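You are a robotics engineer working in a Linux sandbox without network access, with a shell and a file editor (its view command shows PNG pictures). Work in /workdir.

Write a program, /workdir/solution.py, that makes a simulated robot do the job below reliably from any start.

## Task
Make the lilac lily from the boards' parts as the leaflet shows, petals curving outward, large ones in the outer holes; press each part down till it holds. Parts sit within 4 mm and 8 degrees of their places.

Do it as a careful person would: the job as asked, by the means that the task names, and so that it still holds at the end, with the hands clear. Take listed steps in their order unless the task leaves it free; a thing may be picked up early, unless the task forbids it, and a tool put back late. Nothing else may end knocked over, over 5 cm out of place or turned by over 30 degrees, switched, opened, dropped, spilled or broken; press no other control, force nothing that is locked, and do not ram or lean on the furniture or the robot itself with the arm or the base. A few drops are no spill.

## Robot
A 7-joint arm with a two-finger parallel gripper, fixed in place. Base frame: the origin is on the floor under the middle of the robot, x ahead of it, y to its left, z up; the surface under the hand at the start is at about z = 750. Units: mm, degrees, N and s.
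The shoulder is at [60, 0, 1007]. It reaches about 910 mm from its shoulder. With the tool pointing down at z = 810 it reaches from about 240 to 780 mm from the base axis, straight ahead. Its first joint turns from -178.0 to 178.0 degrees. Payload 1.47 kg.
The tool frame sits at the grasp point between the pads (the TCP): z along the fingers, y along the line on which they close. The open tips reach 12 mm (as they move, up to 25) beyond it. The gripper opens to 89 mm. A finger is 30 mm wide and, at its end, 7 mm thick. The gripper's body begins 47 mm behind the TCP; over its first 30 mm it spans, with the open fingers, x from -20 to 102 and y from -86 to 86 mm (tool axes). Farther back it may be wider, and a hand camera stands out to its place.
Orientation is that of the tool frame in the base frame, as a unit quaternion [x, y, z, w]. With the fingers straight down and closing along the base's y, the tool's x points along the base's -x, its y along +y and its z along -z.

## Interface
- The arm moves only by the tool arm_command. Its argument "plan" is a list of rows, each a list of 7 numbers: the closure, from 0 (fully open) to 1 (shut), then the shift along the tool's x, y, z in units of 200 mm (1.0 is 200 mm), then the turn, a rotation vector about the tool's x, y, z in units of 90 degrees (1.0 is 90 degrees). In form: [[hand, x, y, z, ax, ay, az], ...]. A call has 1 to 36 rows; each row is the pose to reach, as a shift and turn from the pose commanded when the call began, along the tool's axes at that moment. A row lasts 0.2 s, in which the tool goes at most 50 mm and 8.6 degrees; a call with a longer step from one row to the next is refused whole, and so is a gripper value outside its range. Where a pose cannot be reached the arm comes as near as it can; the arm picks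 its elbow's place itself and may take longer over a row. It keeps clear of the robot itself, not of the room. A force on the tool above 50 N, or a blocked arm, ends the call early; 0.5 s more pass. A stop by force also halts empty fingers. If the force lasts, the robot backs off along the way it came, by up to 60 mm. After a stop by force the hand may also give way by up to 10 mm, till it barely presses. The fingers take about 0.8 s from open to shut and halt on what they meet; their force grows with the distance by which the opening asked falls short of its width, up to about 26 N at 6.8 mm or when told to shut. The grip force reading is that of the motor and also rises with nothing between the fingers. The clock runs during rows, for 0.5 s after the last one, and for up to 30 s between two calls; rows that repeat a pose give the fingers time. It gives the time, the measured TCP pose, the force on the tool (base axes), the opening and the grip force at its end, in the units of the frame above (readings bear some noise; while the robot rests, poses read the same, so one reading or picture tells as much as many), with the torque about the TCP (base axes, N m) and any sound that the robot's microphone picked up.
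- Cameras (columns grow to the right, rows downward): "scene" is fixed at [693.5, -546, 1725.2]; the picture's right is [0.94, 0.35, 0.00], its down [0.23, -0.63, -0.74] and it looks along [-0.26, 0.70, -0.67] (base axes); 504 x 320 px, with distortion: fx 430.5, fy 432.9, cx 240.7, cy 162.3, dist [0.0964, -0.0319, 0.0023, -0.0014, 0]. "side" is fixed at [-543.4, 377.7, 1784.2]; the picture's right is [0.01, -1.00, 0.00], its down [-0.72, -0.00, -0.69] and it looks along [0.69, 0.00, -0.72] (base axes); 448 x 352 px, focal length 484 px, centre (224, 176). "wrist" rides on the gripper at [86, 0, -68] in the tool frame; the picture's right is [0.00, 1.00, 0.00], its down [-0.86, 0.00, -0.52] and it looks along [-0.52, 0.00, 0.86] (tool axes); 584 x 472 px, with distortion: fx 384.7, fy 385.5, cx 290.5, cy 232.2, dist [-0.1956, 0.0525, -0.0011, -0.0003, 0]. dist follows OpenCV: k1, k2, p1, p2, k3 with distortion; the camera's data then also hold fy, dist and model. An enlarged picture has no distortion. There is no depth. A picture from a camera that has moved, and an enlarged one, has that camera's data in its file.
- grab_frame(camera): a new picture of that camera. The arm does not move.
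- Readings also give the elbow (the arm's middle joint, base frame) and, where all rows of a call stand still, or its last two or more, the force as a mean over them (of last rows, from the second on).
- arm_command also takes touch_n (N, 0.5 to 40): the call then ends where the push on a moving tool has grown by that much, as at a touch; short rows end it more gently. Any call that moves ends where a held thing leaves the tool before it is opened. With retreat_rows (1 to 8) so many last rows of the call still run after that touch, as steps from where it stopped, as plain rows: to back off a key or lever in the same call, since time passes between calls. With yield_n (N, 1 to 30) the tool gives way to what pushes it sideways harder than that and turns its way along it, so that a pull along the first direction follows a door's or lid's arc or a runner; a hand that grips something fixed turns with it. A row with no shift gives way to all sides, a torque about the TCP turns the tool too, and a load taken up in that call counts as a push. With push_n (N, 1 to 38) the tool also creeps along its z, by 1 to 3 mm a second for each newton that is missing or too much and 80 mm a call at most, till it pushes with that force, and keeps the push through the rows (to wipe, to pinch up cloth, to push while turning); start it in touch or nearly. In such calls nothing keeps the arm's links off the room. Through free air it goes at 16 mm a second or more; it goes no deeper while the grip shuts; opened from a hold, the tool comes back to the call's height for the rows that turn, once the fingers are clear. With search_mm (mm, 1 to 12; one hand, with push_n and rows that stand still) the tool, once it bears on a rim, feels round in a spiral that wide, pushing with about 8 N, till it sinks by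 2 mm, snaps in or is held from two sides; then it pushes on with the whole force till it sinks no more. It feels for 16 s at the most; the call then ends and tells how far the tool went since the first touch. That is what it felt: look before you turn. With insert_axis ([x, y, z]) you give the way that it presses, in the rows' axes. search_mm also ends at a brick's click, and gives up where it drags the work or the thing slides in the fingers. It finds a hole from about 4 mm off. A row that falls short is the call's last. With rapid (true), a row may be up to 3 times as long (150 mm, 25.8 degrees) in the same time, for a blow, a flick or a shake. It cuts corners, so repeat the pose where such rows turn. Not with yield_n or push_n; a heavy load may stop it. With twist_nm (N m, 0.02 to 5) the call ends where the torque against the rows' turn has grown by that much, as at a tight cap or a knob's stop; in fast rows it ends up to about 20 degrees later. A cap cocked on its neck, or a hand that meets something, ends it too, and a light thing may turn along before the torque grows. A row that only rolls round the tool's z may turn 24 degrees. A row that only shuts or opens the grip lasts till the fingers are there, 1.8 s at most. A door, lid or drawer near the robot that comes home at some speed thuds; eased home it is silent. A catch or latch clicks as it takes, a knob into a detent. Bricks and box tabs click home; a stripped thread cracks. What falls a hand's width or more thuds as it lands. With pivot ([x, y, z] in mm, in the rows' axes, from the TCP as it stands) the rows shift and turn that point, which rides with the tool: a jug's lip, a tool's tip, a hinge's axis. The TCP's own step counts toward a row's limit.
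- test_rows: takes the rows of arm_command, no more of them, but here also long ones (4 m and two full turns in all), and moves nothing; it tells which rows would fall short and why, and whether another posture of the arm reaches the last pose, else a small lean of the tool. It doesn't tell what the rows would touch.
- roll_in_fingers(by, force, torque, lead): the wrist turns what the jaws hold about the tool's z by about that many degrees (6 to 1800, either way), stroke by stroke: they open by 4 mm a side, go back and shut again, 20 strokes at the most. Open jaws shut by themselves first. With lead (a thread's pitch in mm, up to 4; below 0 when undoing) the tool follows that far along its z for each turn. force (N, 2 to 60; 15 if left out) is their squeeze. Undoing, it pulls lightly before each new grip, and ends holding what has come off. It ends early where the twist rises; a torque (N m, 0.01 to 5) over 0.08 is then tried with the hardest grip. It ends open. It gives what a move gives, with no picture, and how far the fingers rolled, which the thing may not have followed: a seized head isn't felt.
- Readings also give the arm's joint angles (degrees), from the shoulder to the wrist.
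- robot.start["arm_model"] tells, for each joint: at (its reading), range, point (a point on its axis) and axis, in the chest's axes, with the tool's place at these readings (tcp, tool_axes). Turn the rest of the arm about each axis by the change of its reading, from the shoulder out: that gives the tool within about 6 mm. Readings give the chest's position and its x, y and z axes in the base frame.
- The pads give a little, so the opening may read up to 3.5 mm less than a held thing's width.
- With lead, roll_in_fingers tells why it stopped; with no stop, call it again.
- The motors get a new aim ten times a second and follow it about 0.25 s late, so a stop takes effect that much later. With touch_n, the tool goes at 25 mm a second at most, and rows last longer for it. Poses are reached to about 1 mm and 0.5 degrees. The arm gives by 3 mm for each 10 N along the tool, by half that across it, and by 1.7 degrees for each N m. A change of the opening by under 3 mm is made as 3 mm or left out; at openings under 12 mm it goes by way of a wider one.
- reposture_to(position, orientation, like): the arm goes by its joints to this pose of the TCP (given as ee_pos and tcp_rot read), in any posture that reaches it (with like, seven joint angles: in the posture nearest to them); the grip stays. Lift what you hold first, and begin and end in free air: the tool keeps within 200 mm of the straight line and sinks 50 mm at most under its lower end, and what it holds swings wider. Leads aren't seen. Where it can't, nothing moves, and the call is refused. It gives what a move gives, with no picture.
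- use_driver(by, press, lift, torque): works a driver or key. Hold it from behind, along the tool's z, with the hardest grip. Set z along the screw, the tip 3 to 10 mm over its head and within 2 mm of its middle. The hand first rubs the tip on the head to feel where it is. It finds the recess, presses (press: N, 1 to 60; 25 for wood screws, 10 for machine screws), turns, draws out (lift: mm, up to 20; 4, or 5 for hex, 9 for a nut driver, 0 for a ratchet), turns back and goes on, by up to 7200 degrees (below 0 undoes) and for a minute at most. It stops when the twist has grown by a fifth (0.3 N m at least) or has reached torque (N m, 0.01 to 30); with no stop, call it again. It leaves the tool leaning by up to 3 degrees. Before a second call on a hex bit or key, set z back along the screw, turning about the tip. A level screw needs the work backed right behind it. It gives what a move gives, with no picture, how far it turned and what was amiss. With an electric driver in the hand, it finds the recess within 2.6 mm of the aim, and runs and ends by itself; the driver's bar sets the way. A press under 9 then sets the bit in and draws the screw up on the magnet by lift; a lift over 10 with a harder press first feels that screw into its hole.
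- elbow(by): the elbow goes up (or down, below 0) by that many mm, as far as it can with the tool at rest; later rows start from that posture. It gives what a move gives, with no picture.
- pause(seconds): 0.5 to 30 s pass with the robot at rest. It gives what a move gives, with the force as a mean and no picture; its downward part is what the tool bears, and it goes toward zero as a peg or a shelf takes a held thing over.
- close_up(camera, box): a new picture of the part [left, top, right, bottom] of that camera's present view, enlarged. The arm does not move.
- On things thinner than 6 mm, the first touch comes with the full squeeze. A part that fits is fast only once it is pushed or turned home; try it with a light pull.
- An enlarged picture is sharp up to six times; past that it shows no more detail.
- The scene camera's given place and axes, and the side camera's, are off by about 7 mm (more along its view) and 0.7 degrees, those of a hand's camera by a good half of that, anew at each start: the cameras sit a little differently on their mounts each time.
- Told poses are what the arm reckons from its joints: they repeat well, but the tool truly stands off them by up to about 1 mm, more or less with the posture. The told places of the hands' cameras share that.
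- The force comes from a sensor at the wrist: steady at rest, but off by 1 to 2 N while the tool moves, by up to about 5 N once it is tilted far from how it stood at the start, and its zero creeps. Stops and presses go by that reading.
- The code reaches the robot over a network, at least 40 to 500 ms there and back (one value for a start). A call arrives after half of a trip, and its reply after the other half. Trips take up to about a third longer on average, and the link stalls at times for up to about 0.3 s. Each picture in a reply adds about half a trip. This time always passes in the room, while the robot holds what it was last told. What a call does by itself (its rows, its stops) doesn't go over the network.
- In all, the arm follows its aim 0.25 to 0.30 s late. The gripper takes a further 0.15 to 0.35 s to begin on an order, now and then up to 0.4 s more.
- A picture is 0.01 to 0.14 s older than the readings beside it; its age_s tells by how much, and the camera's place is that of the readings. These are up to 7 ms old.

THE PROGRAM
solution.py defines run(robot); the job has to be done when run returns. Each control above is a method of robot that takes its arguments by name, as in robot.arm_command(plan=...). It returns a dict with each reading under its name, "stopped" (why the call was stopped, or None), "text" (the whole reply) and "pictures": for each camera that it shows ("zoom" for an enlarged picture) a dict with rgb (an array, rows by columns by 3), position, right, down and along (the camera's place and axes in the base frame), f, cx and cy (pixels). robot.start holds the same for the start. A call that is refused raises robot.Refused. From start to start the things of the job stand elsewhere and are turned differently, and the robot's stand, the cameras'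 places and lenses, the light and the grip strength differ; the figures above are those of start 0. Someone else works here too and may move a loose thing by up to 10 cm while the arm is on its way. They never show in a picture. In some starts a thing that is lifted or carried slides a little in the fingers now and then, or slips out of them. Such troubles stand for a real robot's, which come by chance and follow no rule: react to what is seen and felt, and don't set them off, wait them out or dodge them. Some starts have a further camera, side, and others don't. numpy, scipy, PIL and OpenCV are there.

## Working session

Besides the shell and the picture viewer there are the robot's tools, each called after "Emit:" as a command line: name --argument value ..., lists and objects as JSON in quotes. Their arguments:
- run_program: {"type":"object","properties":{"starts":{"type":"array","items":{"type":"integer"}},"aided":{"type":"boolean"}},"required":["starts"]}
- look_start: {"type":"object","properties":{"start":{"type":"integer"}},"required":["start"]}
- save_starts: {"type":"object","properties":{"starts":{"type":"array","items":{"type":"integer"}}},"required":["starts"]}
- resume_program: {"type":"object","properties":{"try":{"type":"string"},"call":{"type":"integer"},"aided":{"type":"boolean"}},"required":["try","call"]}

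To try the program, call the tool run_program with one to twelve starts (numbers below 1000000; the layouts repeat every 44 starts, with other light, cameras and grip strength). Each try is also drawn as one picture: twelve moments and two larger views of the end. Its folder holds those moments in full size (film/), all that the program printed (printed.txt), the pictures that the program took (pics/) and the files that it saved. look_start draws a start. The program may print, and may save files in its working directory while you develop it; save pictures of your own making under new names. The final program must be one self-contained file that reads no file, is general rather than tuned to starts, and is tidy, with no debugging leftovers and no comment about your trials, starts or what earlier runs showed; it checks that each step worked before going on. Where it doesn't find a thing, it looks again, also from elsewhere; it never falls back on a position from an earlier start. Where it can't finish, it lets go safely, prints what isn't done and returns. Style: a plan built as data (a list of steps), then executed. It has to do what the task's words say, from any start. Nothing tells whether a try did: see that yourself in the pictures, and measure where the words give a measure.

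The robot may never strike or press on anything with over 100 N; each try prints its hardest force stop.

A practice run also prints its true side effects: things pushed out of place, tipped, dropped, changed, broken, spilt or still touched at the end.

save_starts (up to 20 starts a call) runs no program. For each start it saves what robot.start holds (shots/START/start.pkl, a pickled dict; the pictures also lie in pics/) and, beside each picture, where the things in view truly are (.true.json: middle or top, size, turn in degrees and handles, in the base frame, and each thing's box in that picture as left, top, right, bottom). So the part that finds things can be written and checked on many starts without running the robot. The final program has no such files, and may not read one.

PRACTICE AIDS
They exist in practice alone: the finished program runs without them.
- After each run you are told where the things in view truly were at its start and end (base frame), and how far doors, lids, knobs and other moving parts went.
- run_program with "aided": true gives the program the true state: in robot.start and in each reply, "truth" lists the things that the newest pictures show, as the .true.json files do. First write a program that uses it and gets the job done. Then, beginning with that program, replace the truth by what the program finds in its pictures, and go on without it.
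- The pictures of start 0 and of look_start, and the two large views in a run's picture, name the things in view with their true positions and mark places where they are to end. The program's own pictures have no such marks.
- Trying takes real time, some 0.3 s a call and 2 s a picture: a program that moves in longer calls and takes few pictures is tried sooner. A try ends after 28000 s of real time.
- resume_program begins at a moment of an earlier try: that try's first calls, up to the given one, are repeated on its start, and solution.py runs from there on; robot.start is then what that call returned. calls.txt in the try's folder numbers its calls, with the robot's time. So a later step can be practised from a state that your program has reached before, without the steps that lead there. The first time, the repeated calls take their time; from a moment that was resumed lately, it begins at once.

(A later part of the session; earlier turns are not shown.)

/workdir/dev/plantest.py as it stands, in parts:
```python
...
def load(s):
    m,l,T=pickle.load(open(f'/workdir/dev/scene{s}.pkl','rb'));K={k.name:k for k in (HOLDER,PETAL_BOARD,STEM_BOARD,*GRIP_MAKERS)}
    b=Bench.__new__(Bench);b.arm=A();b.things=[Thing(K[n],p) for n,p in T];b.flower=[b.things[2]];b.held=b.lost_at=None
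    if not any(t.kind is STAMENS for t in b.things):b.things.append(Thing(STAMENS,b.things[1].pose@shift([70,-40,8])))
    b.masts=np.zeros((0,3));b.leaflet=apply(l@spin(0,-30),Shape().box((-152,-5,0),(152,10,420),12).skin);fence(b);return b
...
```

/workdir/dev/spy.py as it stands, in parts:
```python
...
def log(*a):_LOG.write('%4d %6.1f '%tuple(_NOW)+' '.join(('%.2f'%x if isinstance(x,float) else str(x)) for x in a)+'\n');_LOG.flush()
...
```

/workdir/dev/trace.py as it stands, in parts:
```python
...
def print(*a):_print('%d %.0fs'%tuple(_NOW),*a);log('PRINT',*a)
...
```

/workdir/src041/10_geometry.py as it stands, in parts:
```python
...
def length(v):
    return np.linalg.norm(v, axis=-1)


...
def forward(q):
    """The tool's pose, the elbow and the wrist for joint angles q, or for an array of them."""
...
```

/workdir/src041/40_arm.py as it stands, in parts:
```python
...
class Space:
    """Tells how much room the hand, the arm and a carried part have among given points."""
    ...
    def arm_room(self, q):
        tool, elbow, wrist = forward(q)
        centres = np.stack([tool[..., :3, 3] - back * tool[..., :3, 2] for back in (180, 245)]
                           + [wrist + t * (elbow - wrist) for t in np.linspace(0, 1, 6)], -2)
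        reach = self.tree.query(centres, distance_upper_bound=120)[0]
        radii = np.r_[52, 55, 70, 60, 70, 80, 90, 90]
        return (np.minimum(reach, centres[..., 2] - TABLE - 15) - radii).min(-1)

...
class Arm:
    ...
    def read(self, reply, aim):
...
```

```bash
cd /workdir && cat src/70_planner.py src/90_plan.py
```

```text
# ---------------------------------------------------------------- choosing grips and seats

HOVER = 10      # the gap over a seat at which a part is lined up
LIFT = 60       # a part is lifted by this much before it is carried
APPROACH = 70   # the hand takes a last look from this far behind a grip
HANDY = 105     # a pick that costs more than this is awkward
CROWDED = 260   # within this distance the flower may be in the hand's way

# play: the fingers open at least this much wider than a part. room: the least gap around the hand.
Leeway = namedtuple("Leeway", "play room")
ROOMY, TIGHT = Leeway(8, 1.5), Leeway(4, 0.2)


class Seat(namedtuple("Seat", "base spot turn depth final cost", defaults=[0, False, 0])):
    """A place for a part on a base; the part goes on or in by `depth`."""

    @property
    def pose(self):
        base = self.base.pose
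        return shift(apply(base, self.spot)) @ spin(2, heading(base[:3, 0])) @ self.turn

    @property
    def demand(self):
        return HOME if self.final else STAND if self.depth else MOVE


Pick = namedtuple("Pick", "cost part grip opening posture seat")
Placing = namedtuple("Placing", "cost seat posture")

# Which way may be up, in a part's own frame, when it is set on the table; the handiest ways first.
# From the last of them, petals and leaves tip over onto their sides.
PETAL_RESTS = [[(1, -0.45, 0.3), (-1, -0.45, 0.3), (0, -1, 0.6)],
               [(side * x, y, z) for side in (1, -1)
                for x, y, z in ((1, 0.3, -0.1), (0.8, 0.4, 0.5), (0.5, 0.3, 0.8))]]
RESTS = {LARGE: PETAL_RESTS, SMALL: PETAL_RESTS, CALYX: [[Z], [X, Y, -X, -Y]],
         LEAVES: [[Z], [(0, 1, 0.25), (0, -1, 0.25)], [(1, 0, 0.1), (-1, 0, 0.1)]]}


def pick_pose(part, grip):
    """Where the tool goes for a grip, and how wide the part is between the fingers there."""
    tool, skin = part.pose @ grip.hold, part.skin
    if grip.rolls:
        pinched = apply(tool, between_pads(skin, tool, grip.width))
        roll = untwist(aligning(tool[:3, 1], tool[:3, 1] * [1, 1, 0]))
        tool = about(pinched[pinched[:, 2].argmin()], twist(roll / max(1, length(roll) / 50))) @ tool
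    local = apply(inverse(tool), skin)
    across = np.r_[0, local[(abs(local[:, 0]) < 17) & (local[:, 2] < tip_depth(16) + 2), 1]]
    return tool @ shift((across.min() + across.max()) / 2 * Y), min(np.ptp(across), OPEN - ROOMY.play)


def closed_opening(grip):
    return max(grip.shut, 0.7 * grip.width)


def release_opening(grip):
    return grip.width + (24 if grip.rolls else 4.5)


class Planner:
    """Finds a grip on a part and a seat for it that the arm has room and reach for."""

    def __init__(self, bench, step, part, leeway=ROOMY, in_bloom=False):
        self.bench, self.step, self.part, self.leeway = bench, step, part, leeway
        points = bench.space([part], in_bloom).points
        x, y, z = apply(inverse(part.pose), points).T
        pin = (np.hypot(x, y) < 5) & (z > 3) & (z < 19) & (part.kind is LEAVES)
        self.space, self.on_pin = Space(points[~pin]), pin.any()
        self.homeless, self.trials = set(), 0
        self.own = Space(part.kind.shape.skin)

    def destinations(self, up):
        """Lists of seats, best first, for a part that lay with `up` on top."""
        yield self.final_seats() if self.part.kind is self.step.part else []
        yield [] if self.part.kind in (LEAVES, CALYX) else self.stands()
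        yield from self.rests(up)

    def rests(self, up):
        handier = True
        for ups in RESTS.get(self.part.kind, []):
            handier = handier and between(np.array(ups), up).min() > 45
            yield sum(map(self.free_spots, ups), []) if handier else []
        yield self.free_spots(up)

    def final_seats(self):
        step, bench = self.step, self.bench
        base = bench.the(step.base)
        offset = heading(bench.the(step.facing).pose[:3, 0]) - heading(base.pose[:3, 0])
        seats = [Seat(base, spot, spin(2, offset + yaw), step.depth, True) for spot, yaw in step.places]
        taken = [thing.pose[:3, 3] for thing in bench.things
                 if thing.kind is step.part and thing is not self.part]
        return [seat for seat in seats if all(length(seat.pose[:3, 3] - at) > 12 for at in taken)]

    def stands(self):
        """The free holes of the boards."""
        seats, skin = [], self.own.points[::5]
        for base in map(self.bench.the, (STEM_BOARD, PETAL_BOARD)):
            around = self.bench.space([self.part, base])
            holes = [Seat(base, hole - 15 * Z, spin(2, yaw), 16.5)
                     for hole in base.kind.shape.holes for yaw in range(0, 360, 20)]
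            seats += [seat for seat in holes if around.part_gap(apply(seat.pose, skin)) > 8]
        return seats

    def free_spots(self, up):
        """Spots on the bare table, beside and between the boards."""
        base, turn = self.bench.the(PETAL_BOARD), aligning(up, Z) @ shift(-self.part.kind.shape.middle)
        turn = shift(-apply(turn, self.own.points)[:, 2].min() * Z) @ turn
        places = apply(self.bench.row, RESTING_SPOTS)
        beside, overhead = (self.space.tree.query(places + height * Z)[0] for height in (0, 150))
        cost = (0.1 * abs(length(places[:, :2]) - 520) - beside.clip(0, 70) - 0.4 * overhead.clip(0, 120)
                - 0.3 * length(places - self.bench.the(HOLDER).middle).clip(0, CROWDED)
                - 0.3 * RESTING_SPOTS[:, 1].clip(None, 30) + 0.03 * length(places - self.part.middle))
        spots = apply(inverse(base.pose), places)
        seats = [Seat(base, spot + drop * Z, spin(2, yaw) @ turn, cost=drop)
                 for spot in spots[cost.argsort()[:4:3]] for drop in (1, 12, 25) for yaw in range(0, 360, 45)]
        return [seat._replace(cost=seat.cost + 25 * max(0, self.foot_first(seat.pose) + 0.4))
                for seat in seats]

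    def foot_first(self, pose):
        """How much a part's foot points at the robot; so laid, it is hard to grip for standing it up."""
        return unit(pose[:3, :3] @ self.part.kind.shape.middle)[:2] @ unit(pose[:2, 3])

    @cached_property
    def rough_grips(self):
        return rough_grips(self.part)

    def best_pick(self, seats, avoid):
        """The best grip on the part for these seats, if possible unlike those to avoid."""
        if not seats:
            return None
        part, ups = self.part, np.unique(np.round([seat.turn[2, :3] for seat in seats], 3), axis=0)
        grips = [grip for grip in grips_of(part.kind) + ([] if seats[0].depth else self.rough_grips)
                 if self.suits(grip, seats[0])]
        holds, rolls = np.array([grip.hold for grip in grips]), [grip.rolls for grip in grips]
        tools = part.pose @ holds
        first, slant = between(tools[:, :3, 2], -Z), abs(tools[:, 2, 1])
        last = between(holds[:, None, :3, 2], -ups).min(1)
        hides_foot = (holds[:, :3, 0] * holds[:, :3, 3]).sum(1) > 5
        tries = sum(turn_between(holds, other.hold @ spin(2, flip)) < 12
                    for other in avoid for flip in (0, 180))
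        costs = ([grip.cost for grip in grips] + 0.15 * first + (first - 48).clip(0) + 0.3 * last
                 + (last - 60).clip(0) + 25 * slant ** 2 + 25 * hides_foot * bool(seats[0].depth)
                 + 25 * tries)
        usable = (first < 65) & (last < 100) & (slant < np.where(rolls, 0.85, 0.7)) & (tries < 4)
        self.trials = 0
        return cheapest([(costs[k], grips[k]) for k in np.flatnonzero(usable)],
                        lambda cost, grip: self.pick(cost, grip, part, seats), 4)

    def suits(self, grip, seat):
        clamps_pin = self.on_pin and grip.shut < 0.8 * grip.width
        return grip.serves >= seat.demand and not clamps_pin

    def pick(self, cost, grip, part, seats):
        if id(grip) in self.homeless if seats[0].final else self.trials > 600:
            return None
        space, (tool, width), (play, least) = self.space, pick_pose(part, grip), self.leeway
        opening, shut, joints = width + play, closed_opening(grip), self.bench.arm.joints
        if min(hand_height(tool, opening), hand_height(tool, shut)) < 1.5:
            return None
        room = space.hand_gap(tool, opening, APPROACH, closing=part.kind is not LEAVES)
        if (room < least or space.hand_gap(tool, shut) < least
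                or self.own.hand_gap(inverse(part.pose) @ tool, opening) < least):
            return None
        posture = space.posture(tool @ shift(-APPROACH * Z), joints, [tool, shift(LIFT * Z) @ tool])
        if posture is None:
            return None
        placing = self.best_placing(seats, grip, posture, 2)
        if not placing:
            self.homeless.update([id(grip)] * seats[0].final)
            return None
        if not any(space.route(posture, q, NARROW) for q in (tucked(posture), joints)):
            self.trials += 50
            return None
        cost += (2 * max(0, 4 - room) + 0.3 * awkwardness(posture) + 0.02 * abs(posture - joints).max()
                 + placing.cost)
        wider = min(OPEN, opening + 6)
        has_room = space.hand_gap(tool, wider, APPROACH) >= min(room, 4) and hand_height(tool, wider) > 1
        return Pick(cost, part, grip, wider if has_room else opening, posture, placing.seat)

    def best_placing(self, seats, grip, posture, patience=14):
        options, start = [], forward(posture)[0]
        for seat in seats:
            tool = seat.pose @ grip.lead
            backward = -tool[:2, 2] @ unit(tool[:2, 3])
            if self.suits(grip, seat) and (seat.depth or abs(tool[2, 1]) < 0.85):
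                brink = self.bench.brink(apply(seat.pose, self.part.kind.shape.middle))
                options.append((15 * max(0, backward + 0.3) + 0.02 * turn_between(tool, start) + 0.1 * brink
                                + 0.015 * length((tool - start)[:3, 3]) + seat.cost, seat, tool))
        return cheapest(options, lambda *option: self.placing(*option, grip, posture), patience)

    def placing(self, cost, seat, tool, grip, near):
        """As they let go of a small petal, the fingers may brush the large ones."""
        space, hover = self.space, shift((seat.depth + HOVER) * Z)
        opening = release_opening(grip) - 5.5 * (seat.final and self.part.kind is SMALL)
        height, least = hand_height(tool, opening), self.leeway.room
        if height < least or not len(postures(hover @ tool)):
            return None
        self.trials += 1
        room = space.hand_gap(tool, opening, APPROACH)
        if (room < least or space.hand_gap(hover @ tool, grip.width) < least
                or space.posture(hover @ tool, near, [tool]) is None):
            return None
        cost += 4 * max(0, 6 - room) + 0.8 * max(0, 25 - height) * bool(seat.depth)
        back = max(space.way_out(tool, opening), self.own.way_out(grip.lead, opening))
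        skin, inward = apply(hover @ seat.pose, self.own.points[::4]), -unit(tool[:3, 3] * [1, 1, 0])
        for entry in (20 * Z, 45 * Z, 20 * Z + 60 * inward, 20 * Z + 70 * seat.pose[:3, 1],
                      75 * Z + 60 * inward, 80 * Z):
            way = np.linspace(0.2, 1, 9)[:, None, None] * entry + skin
            start = shift(entry) @ hover @ tool
            if (space.part_room(way[-1]) < 15 or space.hand_room(start, grip.width) < 15
                    or space.part_room(way.reshape(-1, 3)) < 2):
                continue
            posture = space.posture(start, near, [hover @ tool, tool, tool @ shift(-back * Z)])
            if posture is not None:
                foot = apply(hover @ seat.pose, 15 * Z) + entry
                blind = sum(arm_hides(posture, foot, camera.told[:3, 3]) for camera in self.bench.fixed)
                cost += 0.3 * awkwardness(posture) + 0.02 * abs(posture - near).max()
                return Placing(cost + 3 * blind ** 2 * bool(seat.depth), seat, posture)
        return None


# ---------------------------------------------------------------- the plan

# A part goes on a base, in one of the places (spot on the base, turn from the thing it is facing),
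# goes on or in by depth, and is pressed with so many newtons till it snaps; with 0, it slides home.
Step = namedtuple("Step", "part base facing places depth press")


def any_turn(height, every=15):
    return [(height * Z, yaw) for yaw in range(0, 360, every)]


def curving_outward(radius, first):
    return [(spot, heading(spot) - 90) for spot in ring(radius, first, 20.5)]


PLAN = [Step(STEM, HOLDER, HOLDER, any_turn(20), 30, 22),
        Step(LEAVES, STEM, STEM, any_turn(75), 65, 0),
        Step(CALYX, STEM, LEAVES, any_turn(126, 60), 14, 26),
        *[Step(LARGE, CALYX, CALYX, curving_outward(16.5, 90), 17.5, 16)] * 3,
        *[Step(SMALL, CALYX, CALYX, curving_outward(10.5, 30), 17.5, 16)] * 3,
        Step(STAMENS, CALYX, CALYX, any_turn(20.5), 17.5, 16)]


def outstanding(bench):
    """The steps whose parts are not in the flower."""
    built = [thing.kind for thing in bench.flower]
    return [step for k, step in enumerate(PLAN) if PLAN[:k + 1].count(step) > built.count(step.part)]


def run(robot):
    bench = Bench(robot, [step.part for step in PLAN])
    florist, step = Florist(bench), PLAN[0]
    try:
        bench.take_stock()
        florist.make_room(step)
        for _ in range(25):
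            step = outstanding(bench)[0]
            florist.carry_out(step)
            if bench.needs_review() or not outstanding(bench):
                bench.review()
            if not outstanding(bench):
                break
    except (Setback, Stuck) as trouble:
        print(trouble)
    florist.withdraw(step)
    if outstanding(bench):
        print("Not done:", ", ".join(step.part.name for step in outstanding(bench)))
    else:
        print("The lily is complete.")
```

```bash
cd /workdir && cat src/80_hands.py; cat tools/build.sh
```

```text
# ---------------------------------------------------------------- doing it

SLIPS = list(product((0, 20, -20, 45, -45), (0, 12)))   # swivels and slides in the fingers to look for


class Florist:
    """Carries out the steps."""

    def __init__(self, bench):
        self.bench, self.arm = bench, bench.arm
        self.grip = self.lay_up = self.seen_opening = None
        self.knocked = False
        self.tried_grips, self.placings = [], []

    def make_room(self, step):
        """Lays aside the petals that would be hard to grip once the flower stands beside them."""
        for _ in range(6):
            try:
                if not self.bench.held:
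                    pick = next(filter(None, (self.clearing(step, part)
                                              for part in self.bench.loose_parts())), None)
                    if not pick:
                        return
                    self.pick_up(pick)
                self.put_down(step)
            except Setback as setback:
                print(f"making room: {setback}")

    def clearing(self, step, part):
        """The pick that takes a part out of the flower's way, if it has to go and can."""
        bench = self.bench
        if part.kind in BLADES and within(bench.the(HOLDER).middle, CROWDED - 20)(part.middle):
            later, now = (Planner(bench, step, part, in_bloom=in_bloom) for in_bloom in (True, False))
            pick = later.best_pick(later.stands(), [])
            if not pick or pick.cost > HANDY:
                return next(filter(None, (now.best_pick(seats, self.tried_grips)
                                          for seats in now.rests(part.pose[2, :3]))), None)
        return None

    def carry_out(self, step):
        """Picks and places until a part is home, or another one is heard to come loose."""
        bench, home = self.bench, False
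        self.tried_grips = []
        for _ in range(24):
            try:
                if not bench.held:
                    self.pick_up(self.choose_pick(step))
                home = self.put_down(step)
            except Setback as setback:
                print(f"{step.part.name}: {setback}")
            if home or bench.needs_review():
                return
        raise Stuck(f"the {step.part.name} could not be put in its place")

    def choose_pick(self, step):
        """The pick that takes a part farthest without being awkward, or one that clears the way."""
        bench = self.bench
        parts = bench.locate(step.part)
        neighbours = [other for other in bench.loose_parts() if other not in parts
                      and any(Space(part.skin).part_gap(other.skin) < 30 for part in parts)]
        for candidates, leeway, budget in ((parts, ROOMY, HANDY + 20 * len(self.tried_grips)),
                                           (parts + neighbours, ROOMY, np.inf), (parts, TIGHT, np.inf)):
            planners = [Planner(bench, step, part, leeway) for part in candidates]
            for choices in zip_longest(*(p.destinations(p.part.pose[2, :3]) for p in planners)):
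                picks = [planner.best_pick(seats, self.tried_grips)
                         for planner, seats in zip(planners, choices)]
                picks = [pick for pick in picks if pick and (pick.cost < budget or not pick.seat.depth)]
                if picks:
                    return min(picks, key=lambda pick: pick.cost)
        raise Stuck(f"no {step.part.name} could be {'gripped' if parts else 'found'}")

    def pick_up(self, pick):
        bench, arm, part = self.bench, self.arm, pick.part
        self.grip, self.placings, self.seen_opening, self.knocked = pick.grip, [], None, False
        self.tried_grips.append(pick.grip)
        if not bench.travel(pick.posture):
            raise Setback("there is no way to it")
        bench.open_wide()
        before = part.skin
        match = Fit([part], bench.views(before), bench.things, NUDGED).solve(4)
        if match < part.kind.likely or length(part.skin - before).mean() > 6:
            self.tried_grips.pop()
            bench.look_again(part.kind.colour, before.mean(0))
            raise Setback("it was not where it had been seen")
        tool = pick_pose(part, pick.grip)[0]
        sunk = 1.5 - min(hand_height(tool, pick.opening), hand_height(tool, closed_opening(pick.grip)))
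        tool = shift(max(0, sunk) * Z) @ tool
        arm.fingers(pick.opening)
        came_near, unloaded = arm.move(tool @ shift(-35 * Z)), arm.force[2]
        if not (came_near and arm.move(tool, 4, touch_n=5)) and length((tool - arm.tool)[:3, 3]) > 3:
            self.lose(part, "the fingers met something")
        arm.fingers(pick.grip.shut)
        arm.rows(np.zeros((3, 6)))
        bench.things.remove(part)
        bench.held, self.lay_up = part, part.pose[2, :3]
        self.limit_grip(HOME if pick.seat.depth else MOVE)
        part.pose, part.tool = arm.tool @ inverse(pick.grip.hold), arm.tool
        self.lift(tool, unloaded)
        self.check_hold()

    def lift(self, start, unloaded):
        """Lifts the gripped part, unless something heavier comes along."""
        arm = self.arm
        arm.move(shift(12 * Z) @ start, 5)
        if arm.force[2] < unloaded - 1.2:
            arm.move(start, 3, touch_n=12)
            self.lose(self.bench.held, "it is caught")
        if not arm.move(shift(LIFT * Z) @ start, 10):
            arm.move(shift(LIFT * Z) @ start, 10)

    def feels_part(self):
        """A part that slides takes the load off the fingers for a moment, so they get time to follow."""
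        arm = self.arm
        if arm.opening > 1.5 and arm.squeeze <= 0.35:
            arm.rows(np.zeros((3, 6)))
        return arm.opening > 1.5 and arm.squeeze > 0.35

    def check_hold(self, also=np.zeros((0, 3))):
        """Makes sure that the part is in the fingers. If it is bound for a hole, measures how it
        sits there, and returns the views, which also show the given points."""
        bench, arm, part = self.bench, self.arm, self.bench.held
        part.follow(arm.tool)
        part.scale = scale = np.clip(arm.opening / self.grip.width, FLATTEST, 1)
        expected, views = part.pose, bench.views(np.vstack([part.skin, also])) if self.grip.serves else []
        unchanged = abs(arm.opening - (self.seen_opening or self.grip.width)) < 2
        trials = ([([(0, 0)], 0.5)] * unchanged + [(SLIPS, 0.65)] if self.seen_opening
                  else [(SLIPS, part.kind.likely - 0.1 * self.feels_part())])
        for slips, needed in trials if views else []:
            if self.fit_in_hand(views, slips) > needed:
                self.seen_opening, self.knocked = arm.opening, False
                self.check_roll()
                return views
            part.pose, part.scale = expected, scale
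        if not self.feels_part():
            self.lose(part, "it is not in the fingers")
        if self.knocked or not unchanged:
            self.limit_grip(MOVE)
        return views

    def check_roll(self):
        """A petal that is held by its edges, and has rolled between the pads, gives way to a push."""
        arm, part, grip = self.arm, self.bench.held, self.grip
        if part.kind in BLADES and not grip.rolls:
            roll, share = between(arm.tool[:3, 1], (part.pose @ grip.hold)[:3, 1]), arm.opening / grip.width
            self.limit_grip(MOVE if share < 0.35 else STAND if share < 0.44 or roll > 10 else HOME)

    def limit_grip(self, use):
        self.grip = self.grip._replace(serves=min(use, self.grip.serves))

    def fit_in_hand(self, views, slips):
        """The part is squashed between the pads, and may have slid down or swivelled there."""
        bench, arm, part = self.bench, self.arm, self.bench.held
        downhill = np.degrees(np.arctan2(-arm.tool[2, 0], -arm.tool[2, 2]))
        pads = arm.tool @ shift(12 * Z) @ spin(1, downhill)
        poses = [pads @ shift(slide * Z) @ spin(1, swivel) @ inverse(pads) @ part.pose
                 for swivel, slide in slips]
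        freedom = CARRIED if self.seen_opening and part.kind not in BLADES else GRIPPED
        return best_fit(part, poses, views, bench.things, 8, freedom, pads)

    @property
    def hold(self):
        """The tool's pose as seen from the foot of the held part."""
        return inverse(self.bench.held.foot) @ self.bench.held.tool

    def lose(self, part, why):
        """Lets go, and looks where the part is now."""
        self.let_go()
        self.bench.forget(part)
        self.bench.look_again(part.kind.colour, np.r_[part.middle[:2], TABLE + 20], 300)
        raise Setback(why)

    def put_down(self, step):
        """Takes the held part home if it can, else to where it can be gripped better."""
        bench, arm, part = self.bench, self.arm, self.bench.held
        seat = self.carry(step)
        self.line_up(seat)
        arm.snapped, unloaded = False, arm.force[2]
        if seat.depth:
            self.insert(seat, unloaded)
        if seat.final and step.press:
            self.press_home(seat, step.press, unloaded)
        else:
            self.lower(seat, 3 * (self.grip.rolls and seat.depth > 0), 4, 3)
        self.let_go()
        bench.open_wide()
        if seat.final and step.press and arm.snapped:
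            bench.add_fast(part, seat.pose)
        elif self.inspect(part, seat) and seat.final and not step.press:
            bench.flower.append(part)
        return part in bench.flower

    def carry(self, step):
        """Carries the part to the best kind of seat that has not failed too often in this grip."""
        bench = self.bench
        bench.glance_at(bench.the(HOLDER), bench.fixed)
        planner = Planner(bench, step, bench.held, TIGHT)
        grip = self.grip._replace(lead=self.hold)
        for rank, seats in enumerate(planner.destinations(self.lay_up)):
            while seats and self.placings.count(rank) < 3:
                self.placings.append(rank)
                placing = planner.best_placing(seats, grip, self.arm.joints)
                if not placing:
                    break
                try:
                    if bench.travel(placing.posture):
                        return placing.seat
                except Setback:
                    self.check_hold()
                    raise
                seats = [seat for seat in seats if seat is not placing.seat]
        self.set_down()
        self.lose(bench.held, "there was nowhere to take it")

    def set_down(self):
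        """Lowers the held part till it rests on something."""
        arm, part = self.arm, self.bench.held
        part.follow(arm.tool)
        arm.move_by((TABLE + 2 - part.skin[:, 2].min()) * Z, 5, touch_n=3)

    def above(self, seat, height):
        return shift(height * Z) @ seat.pose @ self.hold

    def foot_offset(self, seat):
        return (self.arm.tool @ inverse(self.hold) - seat.pose)[:3, 3]

    def sight(self, seat):
        """Measures the held part and its seat in the same pictures."""
        bench, planned = self.bench, seat.pose
        around = np.vstack([thing.skin for thing in bench.group(seat.base)])
        views = self.check_hold(around[length(around - planned[:3, 3]) < 70])
        if seat.depth:
            bench.confirm(seat.base, views)
        if length((seat.pose - planned)[:3, 3]) > 10:
            self.back_out(seat, "its seat has been moved")
        if self.grip.serves < seat.demand or turn_between(self.above(seat, 0), self.arm.tool) > 25:
            self.back_out(seat, "it has turned in the fingers")

    def line_up(self, seat):
        """Brings the part over the seat. One that is to be laid down may touch down early."""
        arm = self.arm
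        for _ in range(4):
            self.sight(seat)
            goal = self.above(seat, seat.depth + HOVER)
            near = length((goal - arm.tool)[:3, 3]) < 30 and turn_between(goal, arm.tool) < 10
            if not arm.move(goal, 5, touch_n=4):
                break
            if near:
                return
        if seat.depth:
            self.back_out(seat, "it could not be lined up")

    def lower(self, seat, height, force, step):
        """Goes down to a height over the seat, or to a touch; tells whether it got there."""
        self.arm.move_by((height - self.foot_offset(seat)[2]) * Z, step, touch_n=force)
        return self.foot_offset(seat)[2] < height + 2

    def insert(self, seat, unloaded):
        """Starts the part on its way in, and looks that it is in.

        Feeling round for a hole drags a board along, so there it is left to a second try.
        """
        arm, may_feel = self.arm, seat.final or self.placings[-1] in self.placings[:-1]
        self.lower(seat, seat.depth - 9, 3, 2)
        for options in ({}, {"search_mm": 4})[:1 + may_feel]:
            if self.foot_offset(seat)[2] > seat.depth - 4:
                arm.press(6, unloaded, **options)
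        self.sight(seat)
        offset = self.foot_offset(seat)
        if offset[2] > seat.depth - 4 or length(offset[:2]) > (6 if seat.final else 10):
            self.back_out(seat, "it did not find the hole")

    def press_home(self, seat, force, unloaded):
        """Presses till the part, and all under it, has snapped in. A part that jams is left there."""
        arm, opening = self.arm, self.arm.opening
        if self.lower(seat, -7, 4, 3) and not arm.snapped:
            self.back_out(seat, "it met nothing to snap into")
        if not arm.snapped:
            arm.press(force, unloaded)
        seated = abs(self.foot_offset(seat)[2]) < 4 and abs(arm.opening - opening) < 2
        if seated and arm.snaps <= len(self.bench.pressed_parts()):
            arm.press(force + 8, unloaded)
        if not arm.snapped and arm.move_by(8 * Z, 1, touch_n=5):
            self.back_out(seat, "it did not snap in")

    def back_out(self, seat, why):
        self.knocked = True
        self.arm.move_by((seat.depth + HOVER + 20 - self.foot_offset(seat)[2]) * Z, 10)
        raise Setback(why)

    def let_go(self):
        """Opens the fingers and draws the hand back till it is clear."""
        bench, arm, part = self.bench, self.arm, self.bench.held
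        if part:
            part.pose, part.scale = arm.tool @ inverse(self.hold), 1.0
            bench.things.append(part)
            bench.held = None
            arm.fingers(release_opening(self.grip))
        arm.move(arm.aim @ shift(-bench.space().way_out(arm.tool, arm.opening) * Z), 12)

    def inspect(self, part, seat):
        """Looks where a part has ended up that was let go; tells whether it is upright on the seat."""
        bench, spot = self.bench, apply(seat.pose, part.kind.shape.middle)
        poses = [seat.pose, part.pose]
        views = bench.views(np.vstack([surroundings(spot, 75), part.skin]))
        if seat.depth:
            bench.confirm(seat.base, views)
            poses += [seat.pose @ spin(2, yaw) for yaw in range(0, 360, 20)]
        if coloured_share(views, part.kind.colour, part.skin)[1].mean() < 1.7:
            views = bench.look_at(spot, 230, views)
        match = best_fit(part, poses, views, bench.things)
        if match < part.kind.likely + 0.2:
            part.pose, views = seat.pose, bench.survey(spot, 280)
            bench.find_again(seat.base, views)
            match = best_fit(part, [seat.pose, *poses], views, bench.things)
        if match < part.kind.likely:
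            bench.forget(part)
            bench.find_parts(part.kind.colour, views, spot, 170)
            return False
        return between(part.pose[:3, 2], Z) < 6 and length((part.pose - seat.pose)[:3, 3]) < 4

    def withdraw(self, step):
        """Lays down what is still held, and takes the hand clear."""
        bench, arm = self.bench, self.arm
        if bench.held:
            self.placings = []
            self.limit_grip(MOVE)
            with suppress(Setback, Stuck):
                self.put_down(step)
        if bench.held:
            self.set_down()
            self.let_go()
        bench.reaches(tucked(arm.joints))

#!/bin/bash
# build.sh [limit_s] [extra files]: development build with logging; "final" for the clean file
cd /workdir
if [ "$1" = final ]; then cat src/*.py > solution.py; else L=${1:-2400}; shift; (cat src/*.py dev/spy.py; echo "_LIMIT=$L"; cat dev/trace.py "$@") > solution.py; fi
python -m py_compile solution.py && wc -l solution.py
```

```bash
cd /workdir && ls runs | tail -30; cat tools/lg.py | head -40; ls runs/$(ls runs | tail -1); cat dev/spy.py | head -80
```

```text
035_start57
035_start6
035_start66
035_start7
036_start10
036_start14
036_start28
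036_start45
036_start54
036_start57
036_start58
036_start66
041_start100
041_start106
041_start111
041_start115
041_start116
041_start139
041_start147
041_start181
041_start186
041_start27
041_start45
041_start92
rep_0
rep_11
rep_17
rep_20
rep_23
rep_4
# lg.py RUN from to [v]: compact log
import sys,re,glob
a,b=int(sys.argv[2]),int(sys.argv[3]);v=len(sys.argv)>4;n=0
for l in open(sorted(glob.glob(f'/workdir/runs/{sys.argv[1]}'))[-1]+'/log.txt'):
    m=re.match(r' *(\d+) +[\d.]+ (.*)',l)
    if not m:continue
    n=int(m[1]);t=re.sub(r' +',' ',m[2]).replace('[ ','[').replace(' ]',']').strip()
    if not a<=n<=b:continue
    t=re.sub(r'stopped in row \d+: the force on the tool changed.*','TOUCH',t);t=re.sub(r'stopped in row \d+: the held thing.*','LEFT',t)
    if t.startswith('. swing') and re.search(r'off \d$',t) and not v:continue
    if t.startswith('. rows'):
        F=[abs(float(x)) for x in re.search(r'F \[(.*?)\]',t)[1].split()]
        if not(v or max(F)>2.5 or 'push_n' in t or re.search('[a-zA-Z]{4}',t.split(' w ')[1])):continue
        t=t.replace("'",'').replace('. rows ','r').replace(' {}','')
    elif not v:
        if re.match(r'fit (line_up|find_parts|find_again) 0.[5-9]|fit inspect 0.\d\d \[|< lower True|< look_again|fit pick_up 0.[7-9]',t):continue
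        if t.startswith('< check_hold') and max(abs(float(x)) for x in re.search(r'\[(.*?)\]',t)[1].split())<5:continue
        t=re.sub(r'@\[.*?\]','',t) if 'choose' not in t else re.sub(r' err\[.*?yaw \S+','',t)
    t=re.sub(r'(\d)\.0?([ \]])',r'\1\2',t).replace('sc 1.00 ','').replace(' petal','').replace('fit fit_','').replace('-0 ','0 ')
    t=re.sub(r'(\d\d)\.\d',r'\1',t) if 'choose' in t or 'line_up' in t else t
    print(n,t[:170])
log.txt
replies.pkl
states.pkl


# ---- development only
import pickle as _pickle, time as _time
np.set_printoptions(precision=1,suppress=True,linewidth=200)
_LOG=open('log.txt','w');_NOW=[0,0]
def log(*a):_LOG.write('%4d %6.1f '%tuple(_NOW)+' '.join(('%.2f'%x if isinstance(x,float) else str(x)) for x in a)+'\n');_LOG.flush()
class _Enough(Exception):pass
class Spy:
    def __init__(s,robot):
        s.r=robot;s.Refused=robot.Refused;s.start=dict(robot.start);s.truth={};s.last=[];s.f=open('replies.pkl','wb')
        if 'wrist' not in s.start.get('pictures',{}):
            s.start['pictures']={c:robot.grab_frame(camera=c)['pictures'][c] for c in ('wrist','scene','side')}
        s.keep('start',{},s.start)
    def keep(s,name,kw,r):
        _pickle.dump((name,kw,dict(r)),s.f);s.f.flush()
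        T=r.get('truth') or [];s.last=T+[t for t in s.last if all(t['name']!=u['name'] or ('petal' in t['name'] and 'lily' in t['name'] and length(np.subtract(t['centre'],u['centre']))>25) for u in T)][:40]
    def __getattr__(s,name):
        def call(**kw):
            t=_NOW[1]
            if t>_LIMIT:raise _Enough()
            try:r=getattr(s.r,name)(**kw)
            except s.Refused as e:
                log('  ! refused',name,str(e)[:150],np.array(kw.get('like',[])),'from',s.q);_pickle.dump((name,kw,str(e)),s.f);raise
            _NOW[0]+=1;_NOW[1]=r.get('time_s',t);s.keep(name,kw,r)
            if name=='reposture_to':log('  . swing',np.array(r['joint angles']),'dq %.0f'%abs(np.array(kw['like'])-s.q).max(),'dt %.1f'%(_NOW[1]-t),'off %.0f'%abs(np.array(kw['like'])-r['joint angles']).max(),r['stopped'] or '')
            if name=='arm_command':log('  . rows',len(kw['plan']),{k:v for k,v in kw.items() if k not in('plan','insert_axis')},np.array(r['ee_pos']),'F',np.array(r['ft_force']),'w',r['gripper_width'],r['gripper_force'],r.get('heard') or '',(r['stopped'] or '')[:60],'SHORT' if 'out of reach' in r['text'] else '')
            if 'joint angles' in r:s.q=np.array(r['joint angles'])
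            return r
        if name=='q':return np.array(s.start['joint angles'])
        return call
```

```bash
cd /workdir && grep -h -E "refused|blocked" runs/03[1256]*/log.txt runs/041*/log.txt | cut -c1-330 | head -30; echo; python - <<'E'
import glob,re,numpy as np
for d in sorted(glob.glob('/workdir/runs/03[1256]*')+glob.glob('/workdir/runs/041*')):
    try: L=open(d+'/log.txt').read()
    except: continue
    qs=np.array([[float(x) for x in m.split()] for m in re.findall(r'swing \[(.*?)\]',L)])
    if len(qs) and (qs[:,0].max()>95): print(d[-14:],len(qs),(qs[:,0]>95).sum(),qs[qs[:,0].argmax()], qs[:,0].min())
E
```

```text
 152  202.9   ! refused reposture_to it found no way there; nothing moved [102.4  19.6  -7.1 113.6 -60.9  72.5 -81.4] from [ 70.6  20.6   1.7 121.9 -14.4  13.8  20.3]
 386  519.6   ! refused reposture_to it found no way there; nothing moved [ 95.5  14.4  -3.8 128.1 -70.8  60.1 -60. ] from [ 59.6   3.9  19.7 142.4 -74.9  14.8  95.6]
 311  324.9   ! refused reposture_to it found no way there; nothing moved [  73.7   -2.4   -4.3  147.6 -140.1   21.3  -58. ] from [ 84.8  11.    1.5 100.1 -31.   73.1 103.5]
 312  328.1   ! refused reposture_to it found no way there; nothing moved [  73.7   -2.4   -4.3  147.6 -140.1   21.3  -58. ] from [ 75.2   4.3   2.8 124.  -85.7  47.5  22.8]
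 426  444.8   ! refused reposture_to it found no way there; nothing moved [  61.8   -5.5    8.1  151.1 -152.7   25.2  -40. ] from [ 59.7  19.8   3.7 121.4 -60.8  20.9  87.2]
 577  607.2   ! refused reposture_to it found no way there; nothing moved [ 86.   20.3  -3.  110.9  72.5  23.7 -18.1] from [ 99.9  33.1  -6.4  98.5 -35.2  76.4 136.4]
 278  297.0   ! refused reposture_to it found no way there; nothing moved [ 93.5  45.5  -1.1  80.8 -59.1  75.3 -90. ] from [ 85.9  62.6  -5.1  47.  -28.3  67.2  90.2]
 374  406.5   ! refused reposture_to it found no way there; nothing moved [ 89.2  33.8   1.   99.5 -70.5  58.  -92. ] from [ 63.7  33.   -3.4  74.1  28.5  52.4 -56.4]
 447  490.1   ! refused reposture_to it found no way there; nothing moved [ 93.1  36.2  -3.7  93.4 -59.   63.  -76. ] from [ 90.1  43.2  -1.9  83.8 -38.5  37.1  76.4]
 609  655.4   ! refused reposture_to it found no way there; nothing moved [104.9  12.9  12.6 126.3 -61.7  76.3 -55.3] from [ 99.5  16.9   7.6 128.7 -70.4  67.6 -52.4]
 610  658.5   ! refused reposture_to it found no way there; nothing moved [104.9  12.9  12.6 126.3 -61.7  76.3 -55.3] from [101.7  14.8  10.5 127.6 -66.   71.8 -54. ]
 611  659.5   ! refused reposture_to it found no way there; nothing moved [104.9  12.9  12.6 126.3 -61.7  76.3 -55.3] from [102.9  13.7  11.9 127.1 -63.9  74.  -54.7]
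 629  676.4   ! refused reposture_to it found no way there; nothing moved [  41.   -13.2    9.3  110.3  -22.7   63.4 -125.7] from [ 68.7   4.2   2.1 125.9  31.8  45.7  88.8]
 743  795.1   ! refused reposture_to it found no way there; nothing moved [114.5  16.9   1.7 124.5 -59.6  92.  136.6] from [111.4  36.1  -1.1 110.5 -63.6  85.8 139.2]
 744  797.8   ! refused reposture_to it found no way there; nothing moved [114.5  16.9   1.7 124.5 -59.6  92.  136.6] from [112.7  26.3   0.6 117.8 -61.8  88.8 138. ]
 745  798.8   ! refused reposture_to it found no way there; nothing moved [114.5  16.9   1.7 124.5 -59.6  92.  136.6] from [113.3  21.6   1.5 121.2 -60.8  90.5 137.4]
 819  879.3   ! refused reposture_to it found no way there; nothing moved [101.1  13.   -1.5 130.5 -72.8  60.4 -58. ] from [ 86.5  20.3   4.7 119.7 -57.9  26.8  92. ]
 836  897.4   ! refused reposture_to it found no way there; nothing moved [106.9  16.2  11.3 128.5 -63.1  72.4 -51.1] from [100.4  14.8   5.8 130.7 -70.7  64.7 -54. ]
 837  900.6   ! refused reposture_to it found no way there; nothing moved [106.9  16.2  11.3 128.5 -63.1  72.4 -51.1] from [103.3  15.6   9.  129.6 -66.9  68.7 -52.8]
 838  901.6   ! refused reposture_to it found no way there; nothing moved [106.9  16.2  11.3 128.5 -63.1  72.4 -51.1] from [104.7  15.9  10.6 129.  -65.   70.6 -52. ]
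 919 1002.9   ! refused reposture_to it found no way there; nothing moved [  5.9  -2.7   5.1 130.1  89.7  39.8  77. ] from [ 73.6   6.1   1.3  93.   29.2  66.6 -67.7]
 342  458.6   ! refused reposture_to it found no way there; nothing moved [ 99.7  22.5  -5.1 116.1 -61.2  66.8 -62. ] from [ 77.4  15.9   3.4 128.3 -68.2  10.4  81.7]
 529  725.2   ! refused reposture_to it found no way there; nothing moved [ 87.   21.3   7.9 117.6 -66.5  67.8 -60. ] from [ 81.1  20.9   5.6 121.9 -62.5  10.9  73.8]
 615  855.8   ! refused reposture_to it found no way there; nothing moved [111.3  19.8   6.2 122.  -54.1  77.5 133.8] from [105.1  18.3   1.3 124.6 -60.6  70.3 130.2]
 616  860.1   ! refused reposture_to it found no way there; nothing moved [111.3  19.8   6.2 122.  -54.1  77.5 133.8] from [107.9  19.    4.1 123.3 -57.5  74.  131.9]
 617  861.6   ! refused reposture_to it found no way there; nothing moved [111.3  19.8   6.2 122.  -54.1  77.5 133.8] from [109.2  19.4   5.5 122.7 -55.9  75.9 132.8]
 723 1017.5   ! refused reposture_to it found no way there; nothing moved [112.6  21.1   3.5 120.9 -74.7  67.8 124.5] from [107.2  27.3  -0.9 118.3 -82.4  60.3 126.9]
 724 1021.0   ! refused reposture_to it found no way there; nothing moved [112.6  21.1   3.5 120.9 -74.7  67.8 124.5] from [109.6  24.1   1.6 119.8 -78.6  64.1 125.6]
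 725 1022.6   ! refused reposture_to it found no way there; nothing moved [112.6  21.1   3.5 120.9 -74.7  67.8 124.5] from [110.7  22.6   2.9 120.4 -76.7  66.  125. ]
 751 1061.5   ! refused reposture_to it found no way there; nothing moved [101.9  23.3  -6.1 115.8 -61.4  71.3 -26. ] from [ 78.9  20.3   2.6 123.1 -63.4   9.3  74.1]

uns/031_start1 115 5 [109.   22.2   8.8 120.6 -52.7  82.9 -62.9] -24.8
ns/031_start11 88 3 [109.4  37.3  -2.4  92.8 -30.9  84.3 144. ] -25.1
ns/031_start12 168 8 [106.4  55.9   4.   75.1 -67.5  96.2 141.9] -24.9
uns/031_start2 140 15 [113.3  21.6   1.5 121.2 -60.8  90.5 137.4] -24.9
uns/031_start3 95 11 [111.3  47.3   1.4  80.6 -55.2  85.3 -73. ] -24.8
uns/031_start5 134 16 [110.7  22.6   2.9 120.4 -76.7  66.  125. ] -24.7
ns/031_start52 154 18 [111.1  55.3  -3.9  43.  -20.3  90.3 -69.7] -24.7
ns/032_start13 85 6 [119.6  16.1 -13.8 122.2 -77.9  74.2 141.4] -24.8
ns/032_start14 145 16 [125.6 -10.  -30.2 159.1 -95.2  40.4 148.2] -24.6
ns/032_start15 96 5 [105.4  11.    8.6 134.5 -58.5  68.9 -46.2] -24.9
ns/032_start18 93 3 [ 136.8  -43.5  -86.9   97.9  -57.4   57.2 -154.1] -25.1
ns/032_start20 118 11 [109.1  11.    1.3 126.3 -33.5  59.   42.4] -24.8
ns/032_start21 101 11 [111.3  31.7   5.7 106.6 -63.3  77.3 -10.9] -24.9
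ns/032_start22 105 5 [110.   15.3 -25.  130.7 -84.5  34.1 130.7] -25.0
ns/032_start26 101 7 [107.7  11.8   5.1 131.4 -56.1  70.  -53.5] -24.6
ns/032_start27 133 1 [106.5  28.6 -81.2 141.9  97.2  26.8 -86.9] -55.1
uns/035_start0 136 26 [108.3  48.5  -2.5  70.8 -32.   84.4 130. ] -24.8
ns/035_start14 200 37 [138.5  29.4 -44.4 119.8  75.4  19.  -66.1] -24.7
ns/035_start15 95 7 [109.9   6.2   2.  130.2 -54.2  73.4 -60.4] -64.1
ns/035_start24 89 5 [107.7  41.2   1.6  95.5 -67.2  72.   66.2] -24.8
ns/035_start26 88 6 [107.3  -6.2  -4.7 134.6 -65.7  63.4 -53.2] -24.9
ns/035_start28 108 8 [107.4  15.    7.6 120.6 -53.5  75.6 -63.5] -24.2
ns/035_start57 108 2 [ 95.7  22.3  -0.8 115.5 -61.3  66.8 -62. ] -24.8
uns/035_start6 108 6 [115.4   4.6 -19.3 143.  -77.9  54.6 -70.3] -24.7
ns/035_start66 243 8 [108.1  46.2   5.9  88.9 -65.3  88.6 131.5] -37.4
ns/036_start14 91 6 [109.8   4.7   3.6 119.9 -65.9  70.7 -71.8] -24.8
ns/036_start28 117 20 [112.8  -1.4 -32.4 130.1  -2.4  48.3  13.9] -24.8
ns/036_start45 132 13 [142.3  21.8 -52.2 133.9  81.5   7.6 -60.9] -24.8
ns/036_start58 125 9 [109.3  23.6   1.9 111.8 -52.3  69.5 -30.4] -24.9
ns/036_start66 123 4 [101.8  32.2  -3.1  86.1 -31.6  70.9 -15.5] -24.7
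s/041_start100 144 3 [ 97.3  37.5  -0.6  45.1 -25.4  89.1  30.5] -24.7
s/041_start106 106 1 [ 95.7  10.7   5.6 134.  -58.6  50.2 116.2] -25.2
s/041_start115 135 3 [108.4  58.6 -88.4 140.  102.7  51.2 -72.8] -69.8
s/041_start116 79 18 [124.4  17.  -49.1 120.9   9.3  71.1 165.2] -24.8
s/041_start147 104 8 [110.   -7.   -6.6 139.3 -71.7  61.2 -43.6] -24.9
s/041_start181 118 7 [122.4 -37.2 -54.1 161.8 -74.   44.7  40.6] -24.8
ns/041_start45 92 3 [ 97.6   8.9  -1.4 126.8 -66.9  62.2 -62.9] -24.9
ns/041_start92 105 3 [100.9  33.2 -59.7 100.8  30.8  67.7 164.8] -24.7
```

```bash
cd /workdir && python - <<'E'
import glob,pickle,numpy as np
Q=[]
for f in glob.glob('shots/*/start.pkl'):
    s=pickle.load(open(f,'rb'));Q.append(s['joint angles'])
Q=np.array(Q);print(len(Q));print(Q.min(0));print(Q.max(0))
E
```

```text
134
[-111.2  -58.7  -82.1   90.6  -42.9   68.2 -163.4]
[104.1   8.3  74.8 139.2  47.9 105.4 164.8]
```

```bash
cd /workdir && cat > dev/pole.py <<'E'
import glob,re,numpy as np,sys
exec(''.join(open(f).read() for f in sorted(glob.glob('/workdir/src/*.py'))))
np.set_printoptions(precision=0,suppress=True,linewidth=200)
ok=[];bad=[]
for d in sorted(glob.glob('/workdir/runs/03[1256]*')+glob.glob('/workdir/runs/041*')):
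    try: L=open(d+'/log.txt').read()
    except: continue
    qs=[[float(x) for x in m.split()] for m in re.findall(r'swing \[(.*?)\]',L)]
    ok+=qs
    b=re.findall(r'nothing moved \[(.*?)\]',L)
    for m in set(b):
        if b.count(m)>=3: bad.append((d[-12:],[float(x) for x in m.split()]))
    for l in L.split('\n'):
        if 'blocked' in l: print(d[-12:],l[:200])
ok=np.array(ok)
for d,q in bad:
    t,e,w=forward(q);print(d,np.array(q),'elbow',e,'wrist',w,'tool',t[:3,3])
t,e,w=forward(ok)
k=(w[:,0]<-40)
print(k.sum(),len(ok))
for a,b,c in sorted(zip(ok[k].tolist(),e[k].tolist(),w[k].tolist()),key=lambda x:x[2][0])[:25]:print(np.array(a),np.array(b),np.array(c))
E
python dev/pole.py
```

```text
041_start116  431  492.3   . rows 1 {} [ 43.7 456.4 897.7] F [-1.5 -0.4  0.9] w 88.90 0.50  stopped in row 1: the arm was blocked (arm near the robot's  
s/031_start2 [114.  17.   2. 124. -60.  92. 137.] elbow [   2.  123. 1272.] wrist [-120.  368. 1053.] tool [ 97. 411. 920.]
s/031_start2 [107.  16.  11. 128. -63.  72. -51.] elbow [  12.  123. 1274.] wrist [-121.  349. 1041.] tool [ 34. 439. 855.]
s/031_start2 [105.  13.  13. 126. -62.  76. -55.] elbow [  19.  109. 1281.] wrist [-119.  356. 1074.] tool [ 43. 448. 896.]
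s/031_start5 [113.  21.   4. 121. -75.  68. 124.] elbow [  -2.  141. 1261.] wrist [-125.  384. 1040.] tool [ 19. 520. 874.]
s/031_start5 [111.  20.   6. 122. -54.  78. 134.] elbow [   1.  136. 1265.] wrist [-131.  376. 1044.] tool [ 36. 434. 856.]
s/035_start0 [105.  13.  14. 114. -78.  78. -82.] elbow [  18.  106. 1282.] wrist [-142.  387. 1144.] tool [  13.  553. 1021.]
/035_start14 [107.   3.   8. 124. -70.  71. -66.] elbow [  33.   63. 1297.] wrist [-101.  354. 1153.] tool [  44.  507. 1003.]
/035_start14 [112. -53.  -0. 147. -46.  73.  90.] elbow [ 136. -188. 1225.] wrist [   6.  134. 1280.] tool [  98.  315. 1120.]
/035_start14 [104.   7.  13. 129. -62.  68. -34.] elbow [  27.   83. 1291.] wrist [-111.  341. 1097.] tool [ 19. 459. 908.]
/035_start14 [106.   1.  12. 138. -66.  72. -31.] elbow [  35.   52. 1299.] wrist [ -95.  302. 1089.] tool [ 61. 419. 920.]
/035_start28 [109.  14.   8. 119. -52.  78. -64.] elbow [  13.  113. 1278.] wrist [-130.  379. 1099.] tool [ 24. 453. 905.]
s/035_start6 [112. -13.   8. 147. -41.  82. -66.] elbow [  58.  -15. 1304.] wrist [ -83.  248. 1119.] tool [ 77. 285. 920.]
s/035_start6 [ 94. -32.  22. 140. -56.  85. 118.] elbow [  49. -113. 1282.] wrist [ -84.  209. 1237.] tool [ 103.  342. 1120.]
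/036_start28 [112.  17.   5. 114. -65.  90. 142.] elbow [   6.  126. 1271.] wrist [-133.  400. 1101.] tool [ 70. 486. 966.]
041_start116 [123.   6.   0. 131. -68. 101. 126.] elbow [  14.   71. 1292.] wrist [-145.  314. 1095.] tool [  83.  401. 1010.]
041_start116 [110.  11.   6. 123. -54.  74. -60.] elbow [  18.  100. 1284.] wrist [-115.  367. 1099.] tool [ 34. 453. 906.]
041_start181 [112.  14.   9. 127. -60.  78. -65.] elbow [   8.  108. 1279.] wrist [-138.  346. 1066.] tool [ 28. 435. 889.]
165 6026
[117.  34.   3.  96. -54.  71. 100.] [ -36.  184. 1221.] [-193.  454. 1061.]
[112.  48.   0.  58. -23.  84. -64.] [ -34.  235. 1164.] [-164.  560. 1143.]
[111.  31.   8. 109. -75.  63. -84.] [ -18.  179. 1232.] [-164.  420. 1022.]
[114.  55.  -4.  63. -37.  82. 122.] [ -44.  248. 1134.] [-164.  566. 1043.]
[111.  47.   1.  81. -55.  85. -73.] [ -32.  233. 1167.] [-155.  527. 1018.]
[109.  30.   9. 110. -64.  80. -79.] [ -11.  177. 1236.] [-153.  421. 1028.]
[111.  32.   6. 107. -63.  77. -11.] [ -17.  183. 1229.] [-153.  435. 1026.]
[110.  33.   7. 102. -54.  82. -65.] [ -14.  189. 1225.] [-152.  451. 1037.]
[111.  55.  -4.  43. -20.  90. -70.] [ -34.  254. 1131.] [-149.  585. 1158.]
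[108.  46.   6.  89. -65.  89. 132.] [ -22.  234. 1172.] [-147.  504.  986.]
[104.  22.  15. 114. -78.  79. -82.] [   9.  147. 1261.] [-145.  403. 1076.]
[104.  17.  15. 114. -78.  79. -82.] [  15.  127. 1272.] [-144.  396. 1110.]
[114.  42.  -6.  70. -20.  78. -65.] [ -29.  216. 1191.] [-142.  545. 1140.]
[109.  43.   3.  81. -60.  85. -70.] [ -19.  225. 1185.] [-141.  529. 1058.]
[119.  31.  -2. 119. -71.  93. 137.] [ -34.  173. 1230.] [-141.  385.  971.]
[105.  36.  10.  99. -60.  80. -58.] [  -4.  203. 1216.] [-141.  472. 1036.]
[110.  28.   7. 109. -49.  84. -50.] [  -7.  171. 1242.] [-140.  428. 1043.]
[106.  38.   8.  97. -64.  79. -14.] [  -7.  210. 1207.] [-136.  480. 1025.]
[111.  26.   5. 114. -65.  90. 142.] [  -8.  163. 1247.] [-136.  409. 1031.]
[103.  22.  14. 112. -67.  72. -84.] [  13.  150. 1260.] [-135.  414. 1082.]
[111.  22.   6. 114. -65.  90. 142.] [  -0.  145. 1260.] [-134.  406. 1067.]
[109.  22.   9. 121. -53.  83. -63.] [   1.  147. 1259.] [-134.  382. 1034.]
[108.  23.   7. 110. -57.  79. -14.] [   4.  151. 1257.] [-129.  426. 1085.]
[106.  56.   4.  75. -68.  96. 142.] [ -20.  260. 1128.] [-128.  550.  962.]
[104.  32.  10. 106. -58.  86. -65.] [   2.  192. 1227.] [-126.  448. 1025.]
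```

```bash
cd /workdir && cat >> dev/pole.py <<'E'
print('----')
B=np.array([q for _,q in bad]);near=ok[ok[:,0]>80]
res=[]
for x in range(-300,-40,15):
  for y in range(100,340,15):
    for z0 in (750,1100,1200,1300):
      sp=Space(np.linspace([x,y,z0],[x,y,1600],60))
      rb,ro=sp.arm_room(B),sp.arm_room(near)
      for thr in (0,12,25,40):
        res.append(((rb<thr).sum()-0.1*(ro<thr).sum(),x,y,z0,thr,(rb<thr).sum(),(ro<thr).sum()))
for r in sorted(res,reverse=True)[:15]:print(r)
print(len(B),len(near))
E
python dev/pole.py | sed -n '/----/,$p'
```

```text
----
(np.float64(15.4), -120, 115, 1200, 40, np.int64(16), np.int64(6))
(np.float64(15.4), -120, 115, 1100, 40, np.int64(16), np.int64(6))
(np.float64(15.4), -120, 115, 750, 40, np.int64(16), np.int64(6))
(np.float64(15.2), -135, 145, 1200, 40, np.int64(16), np.int64(8))
(np.float64(15.2), -135, 145, 1100, 40, np.int64(16), np.int64(8))
(np.float64(15.2), -135, 145, 750, 40, np.int64(16), np.int64(8))
(np.float64(15.0), -90, 100, 1200, 12, np.int64(16), np.int64(10))
(np.float64(15.0), -90, 100, 1100, 12, np.int64(16), np.int64(10))
(np.float64(15.0), -90, 100, 750, 12, np.int64(16), np.int64(10))
(np.float64(14.9), -105, 100, 1200, 25, np.int64(16), np.int64(11))
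(np.float64(14.9), -105, 100, 1100, 25, np.int64(16), np.int64(11))
(np.float64(14.9), -105, 100, 750, 25, np.int64(16), np.int64(11))
(np.float64(14.7), -75, 100, 1200, 0, np.int64(16), np.int64(13))
(np.float64(14.7), -75, 100, 1100, 0, np.int64(16), np.int64(13))
(np.float64(14.7), -180, 310, 1100, 25, np.int64(16), np.int64(13))
17 971
```

```bash
cd /workdir && cat >> dev/pole.py <<'E'
print('====')
def fa(q):
    _,e,w=forward(q);return np.linspace(e,w,8)[...,:2]
FB,FO=fa(B),fa(ok)
res=[]
for x in range(-300,-40,10):
  for y in range(60,340,10):
      rb,ro=length(FB-[x,y]).min(0),length(FO-[x,y]).min(0)
      thr=np.sort(rb)[-2]+1
      res.append(((ro<thr).sum(),(ro<thr+8).sum(),x,y,round(thr)))
for r in sorted(res)[:15]:print(r)
E
python dev/pole.py | sed -n '/====/,$p'
```

```text
====
(np.int64(8), np.int64(42), -70, 170, 52)
(np.int64(10), np.int64(39), -80, 210, 44)
(np.int64(10), np.int64(40), -80, 200, 48)
(np.int64(10), np.int64(41), -70, 180, 48)
(np.int64(11), np.int64(38), -100, 210, 61)
(np.int64(11), np.int64(39), -110, 210, 70)
(np.int64(11), np.int64(39), -90, 210, 53)
(np.int64(11), np.int64(41), -100, 200, 65)
(np.int64(11), np.int64(46), -60, 170, 44)
(np.int64(11), np.int64(52), -90, 160, 73)
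(np.int64(12), np.int64(38), -90, 220, 49)
(np.int64(12), np.int64(40), -110, 200, 74)
(np.int64(12), np.int64(43), -50, 160, 39)
(np.int64(12), np.int64(44), -90, 170, 69)
(np.int64(12), np.int64(44), -60, 210, 28)
```

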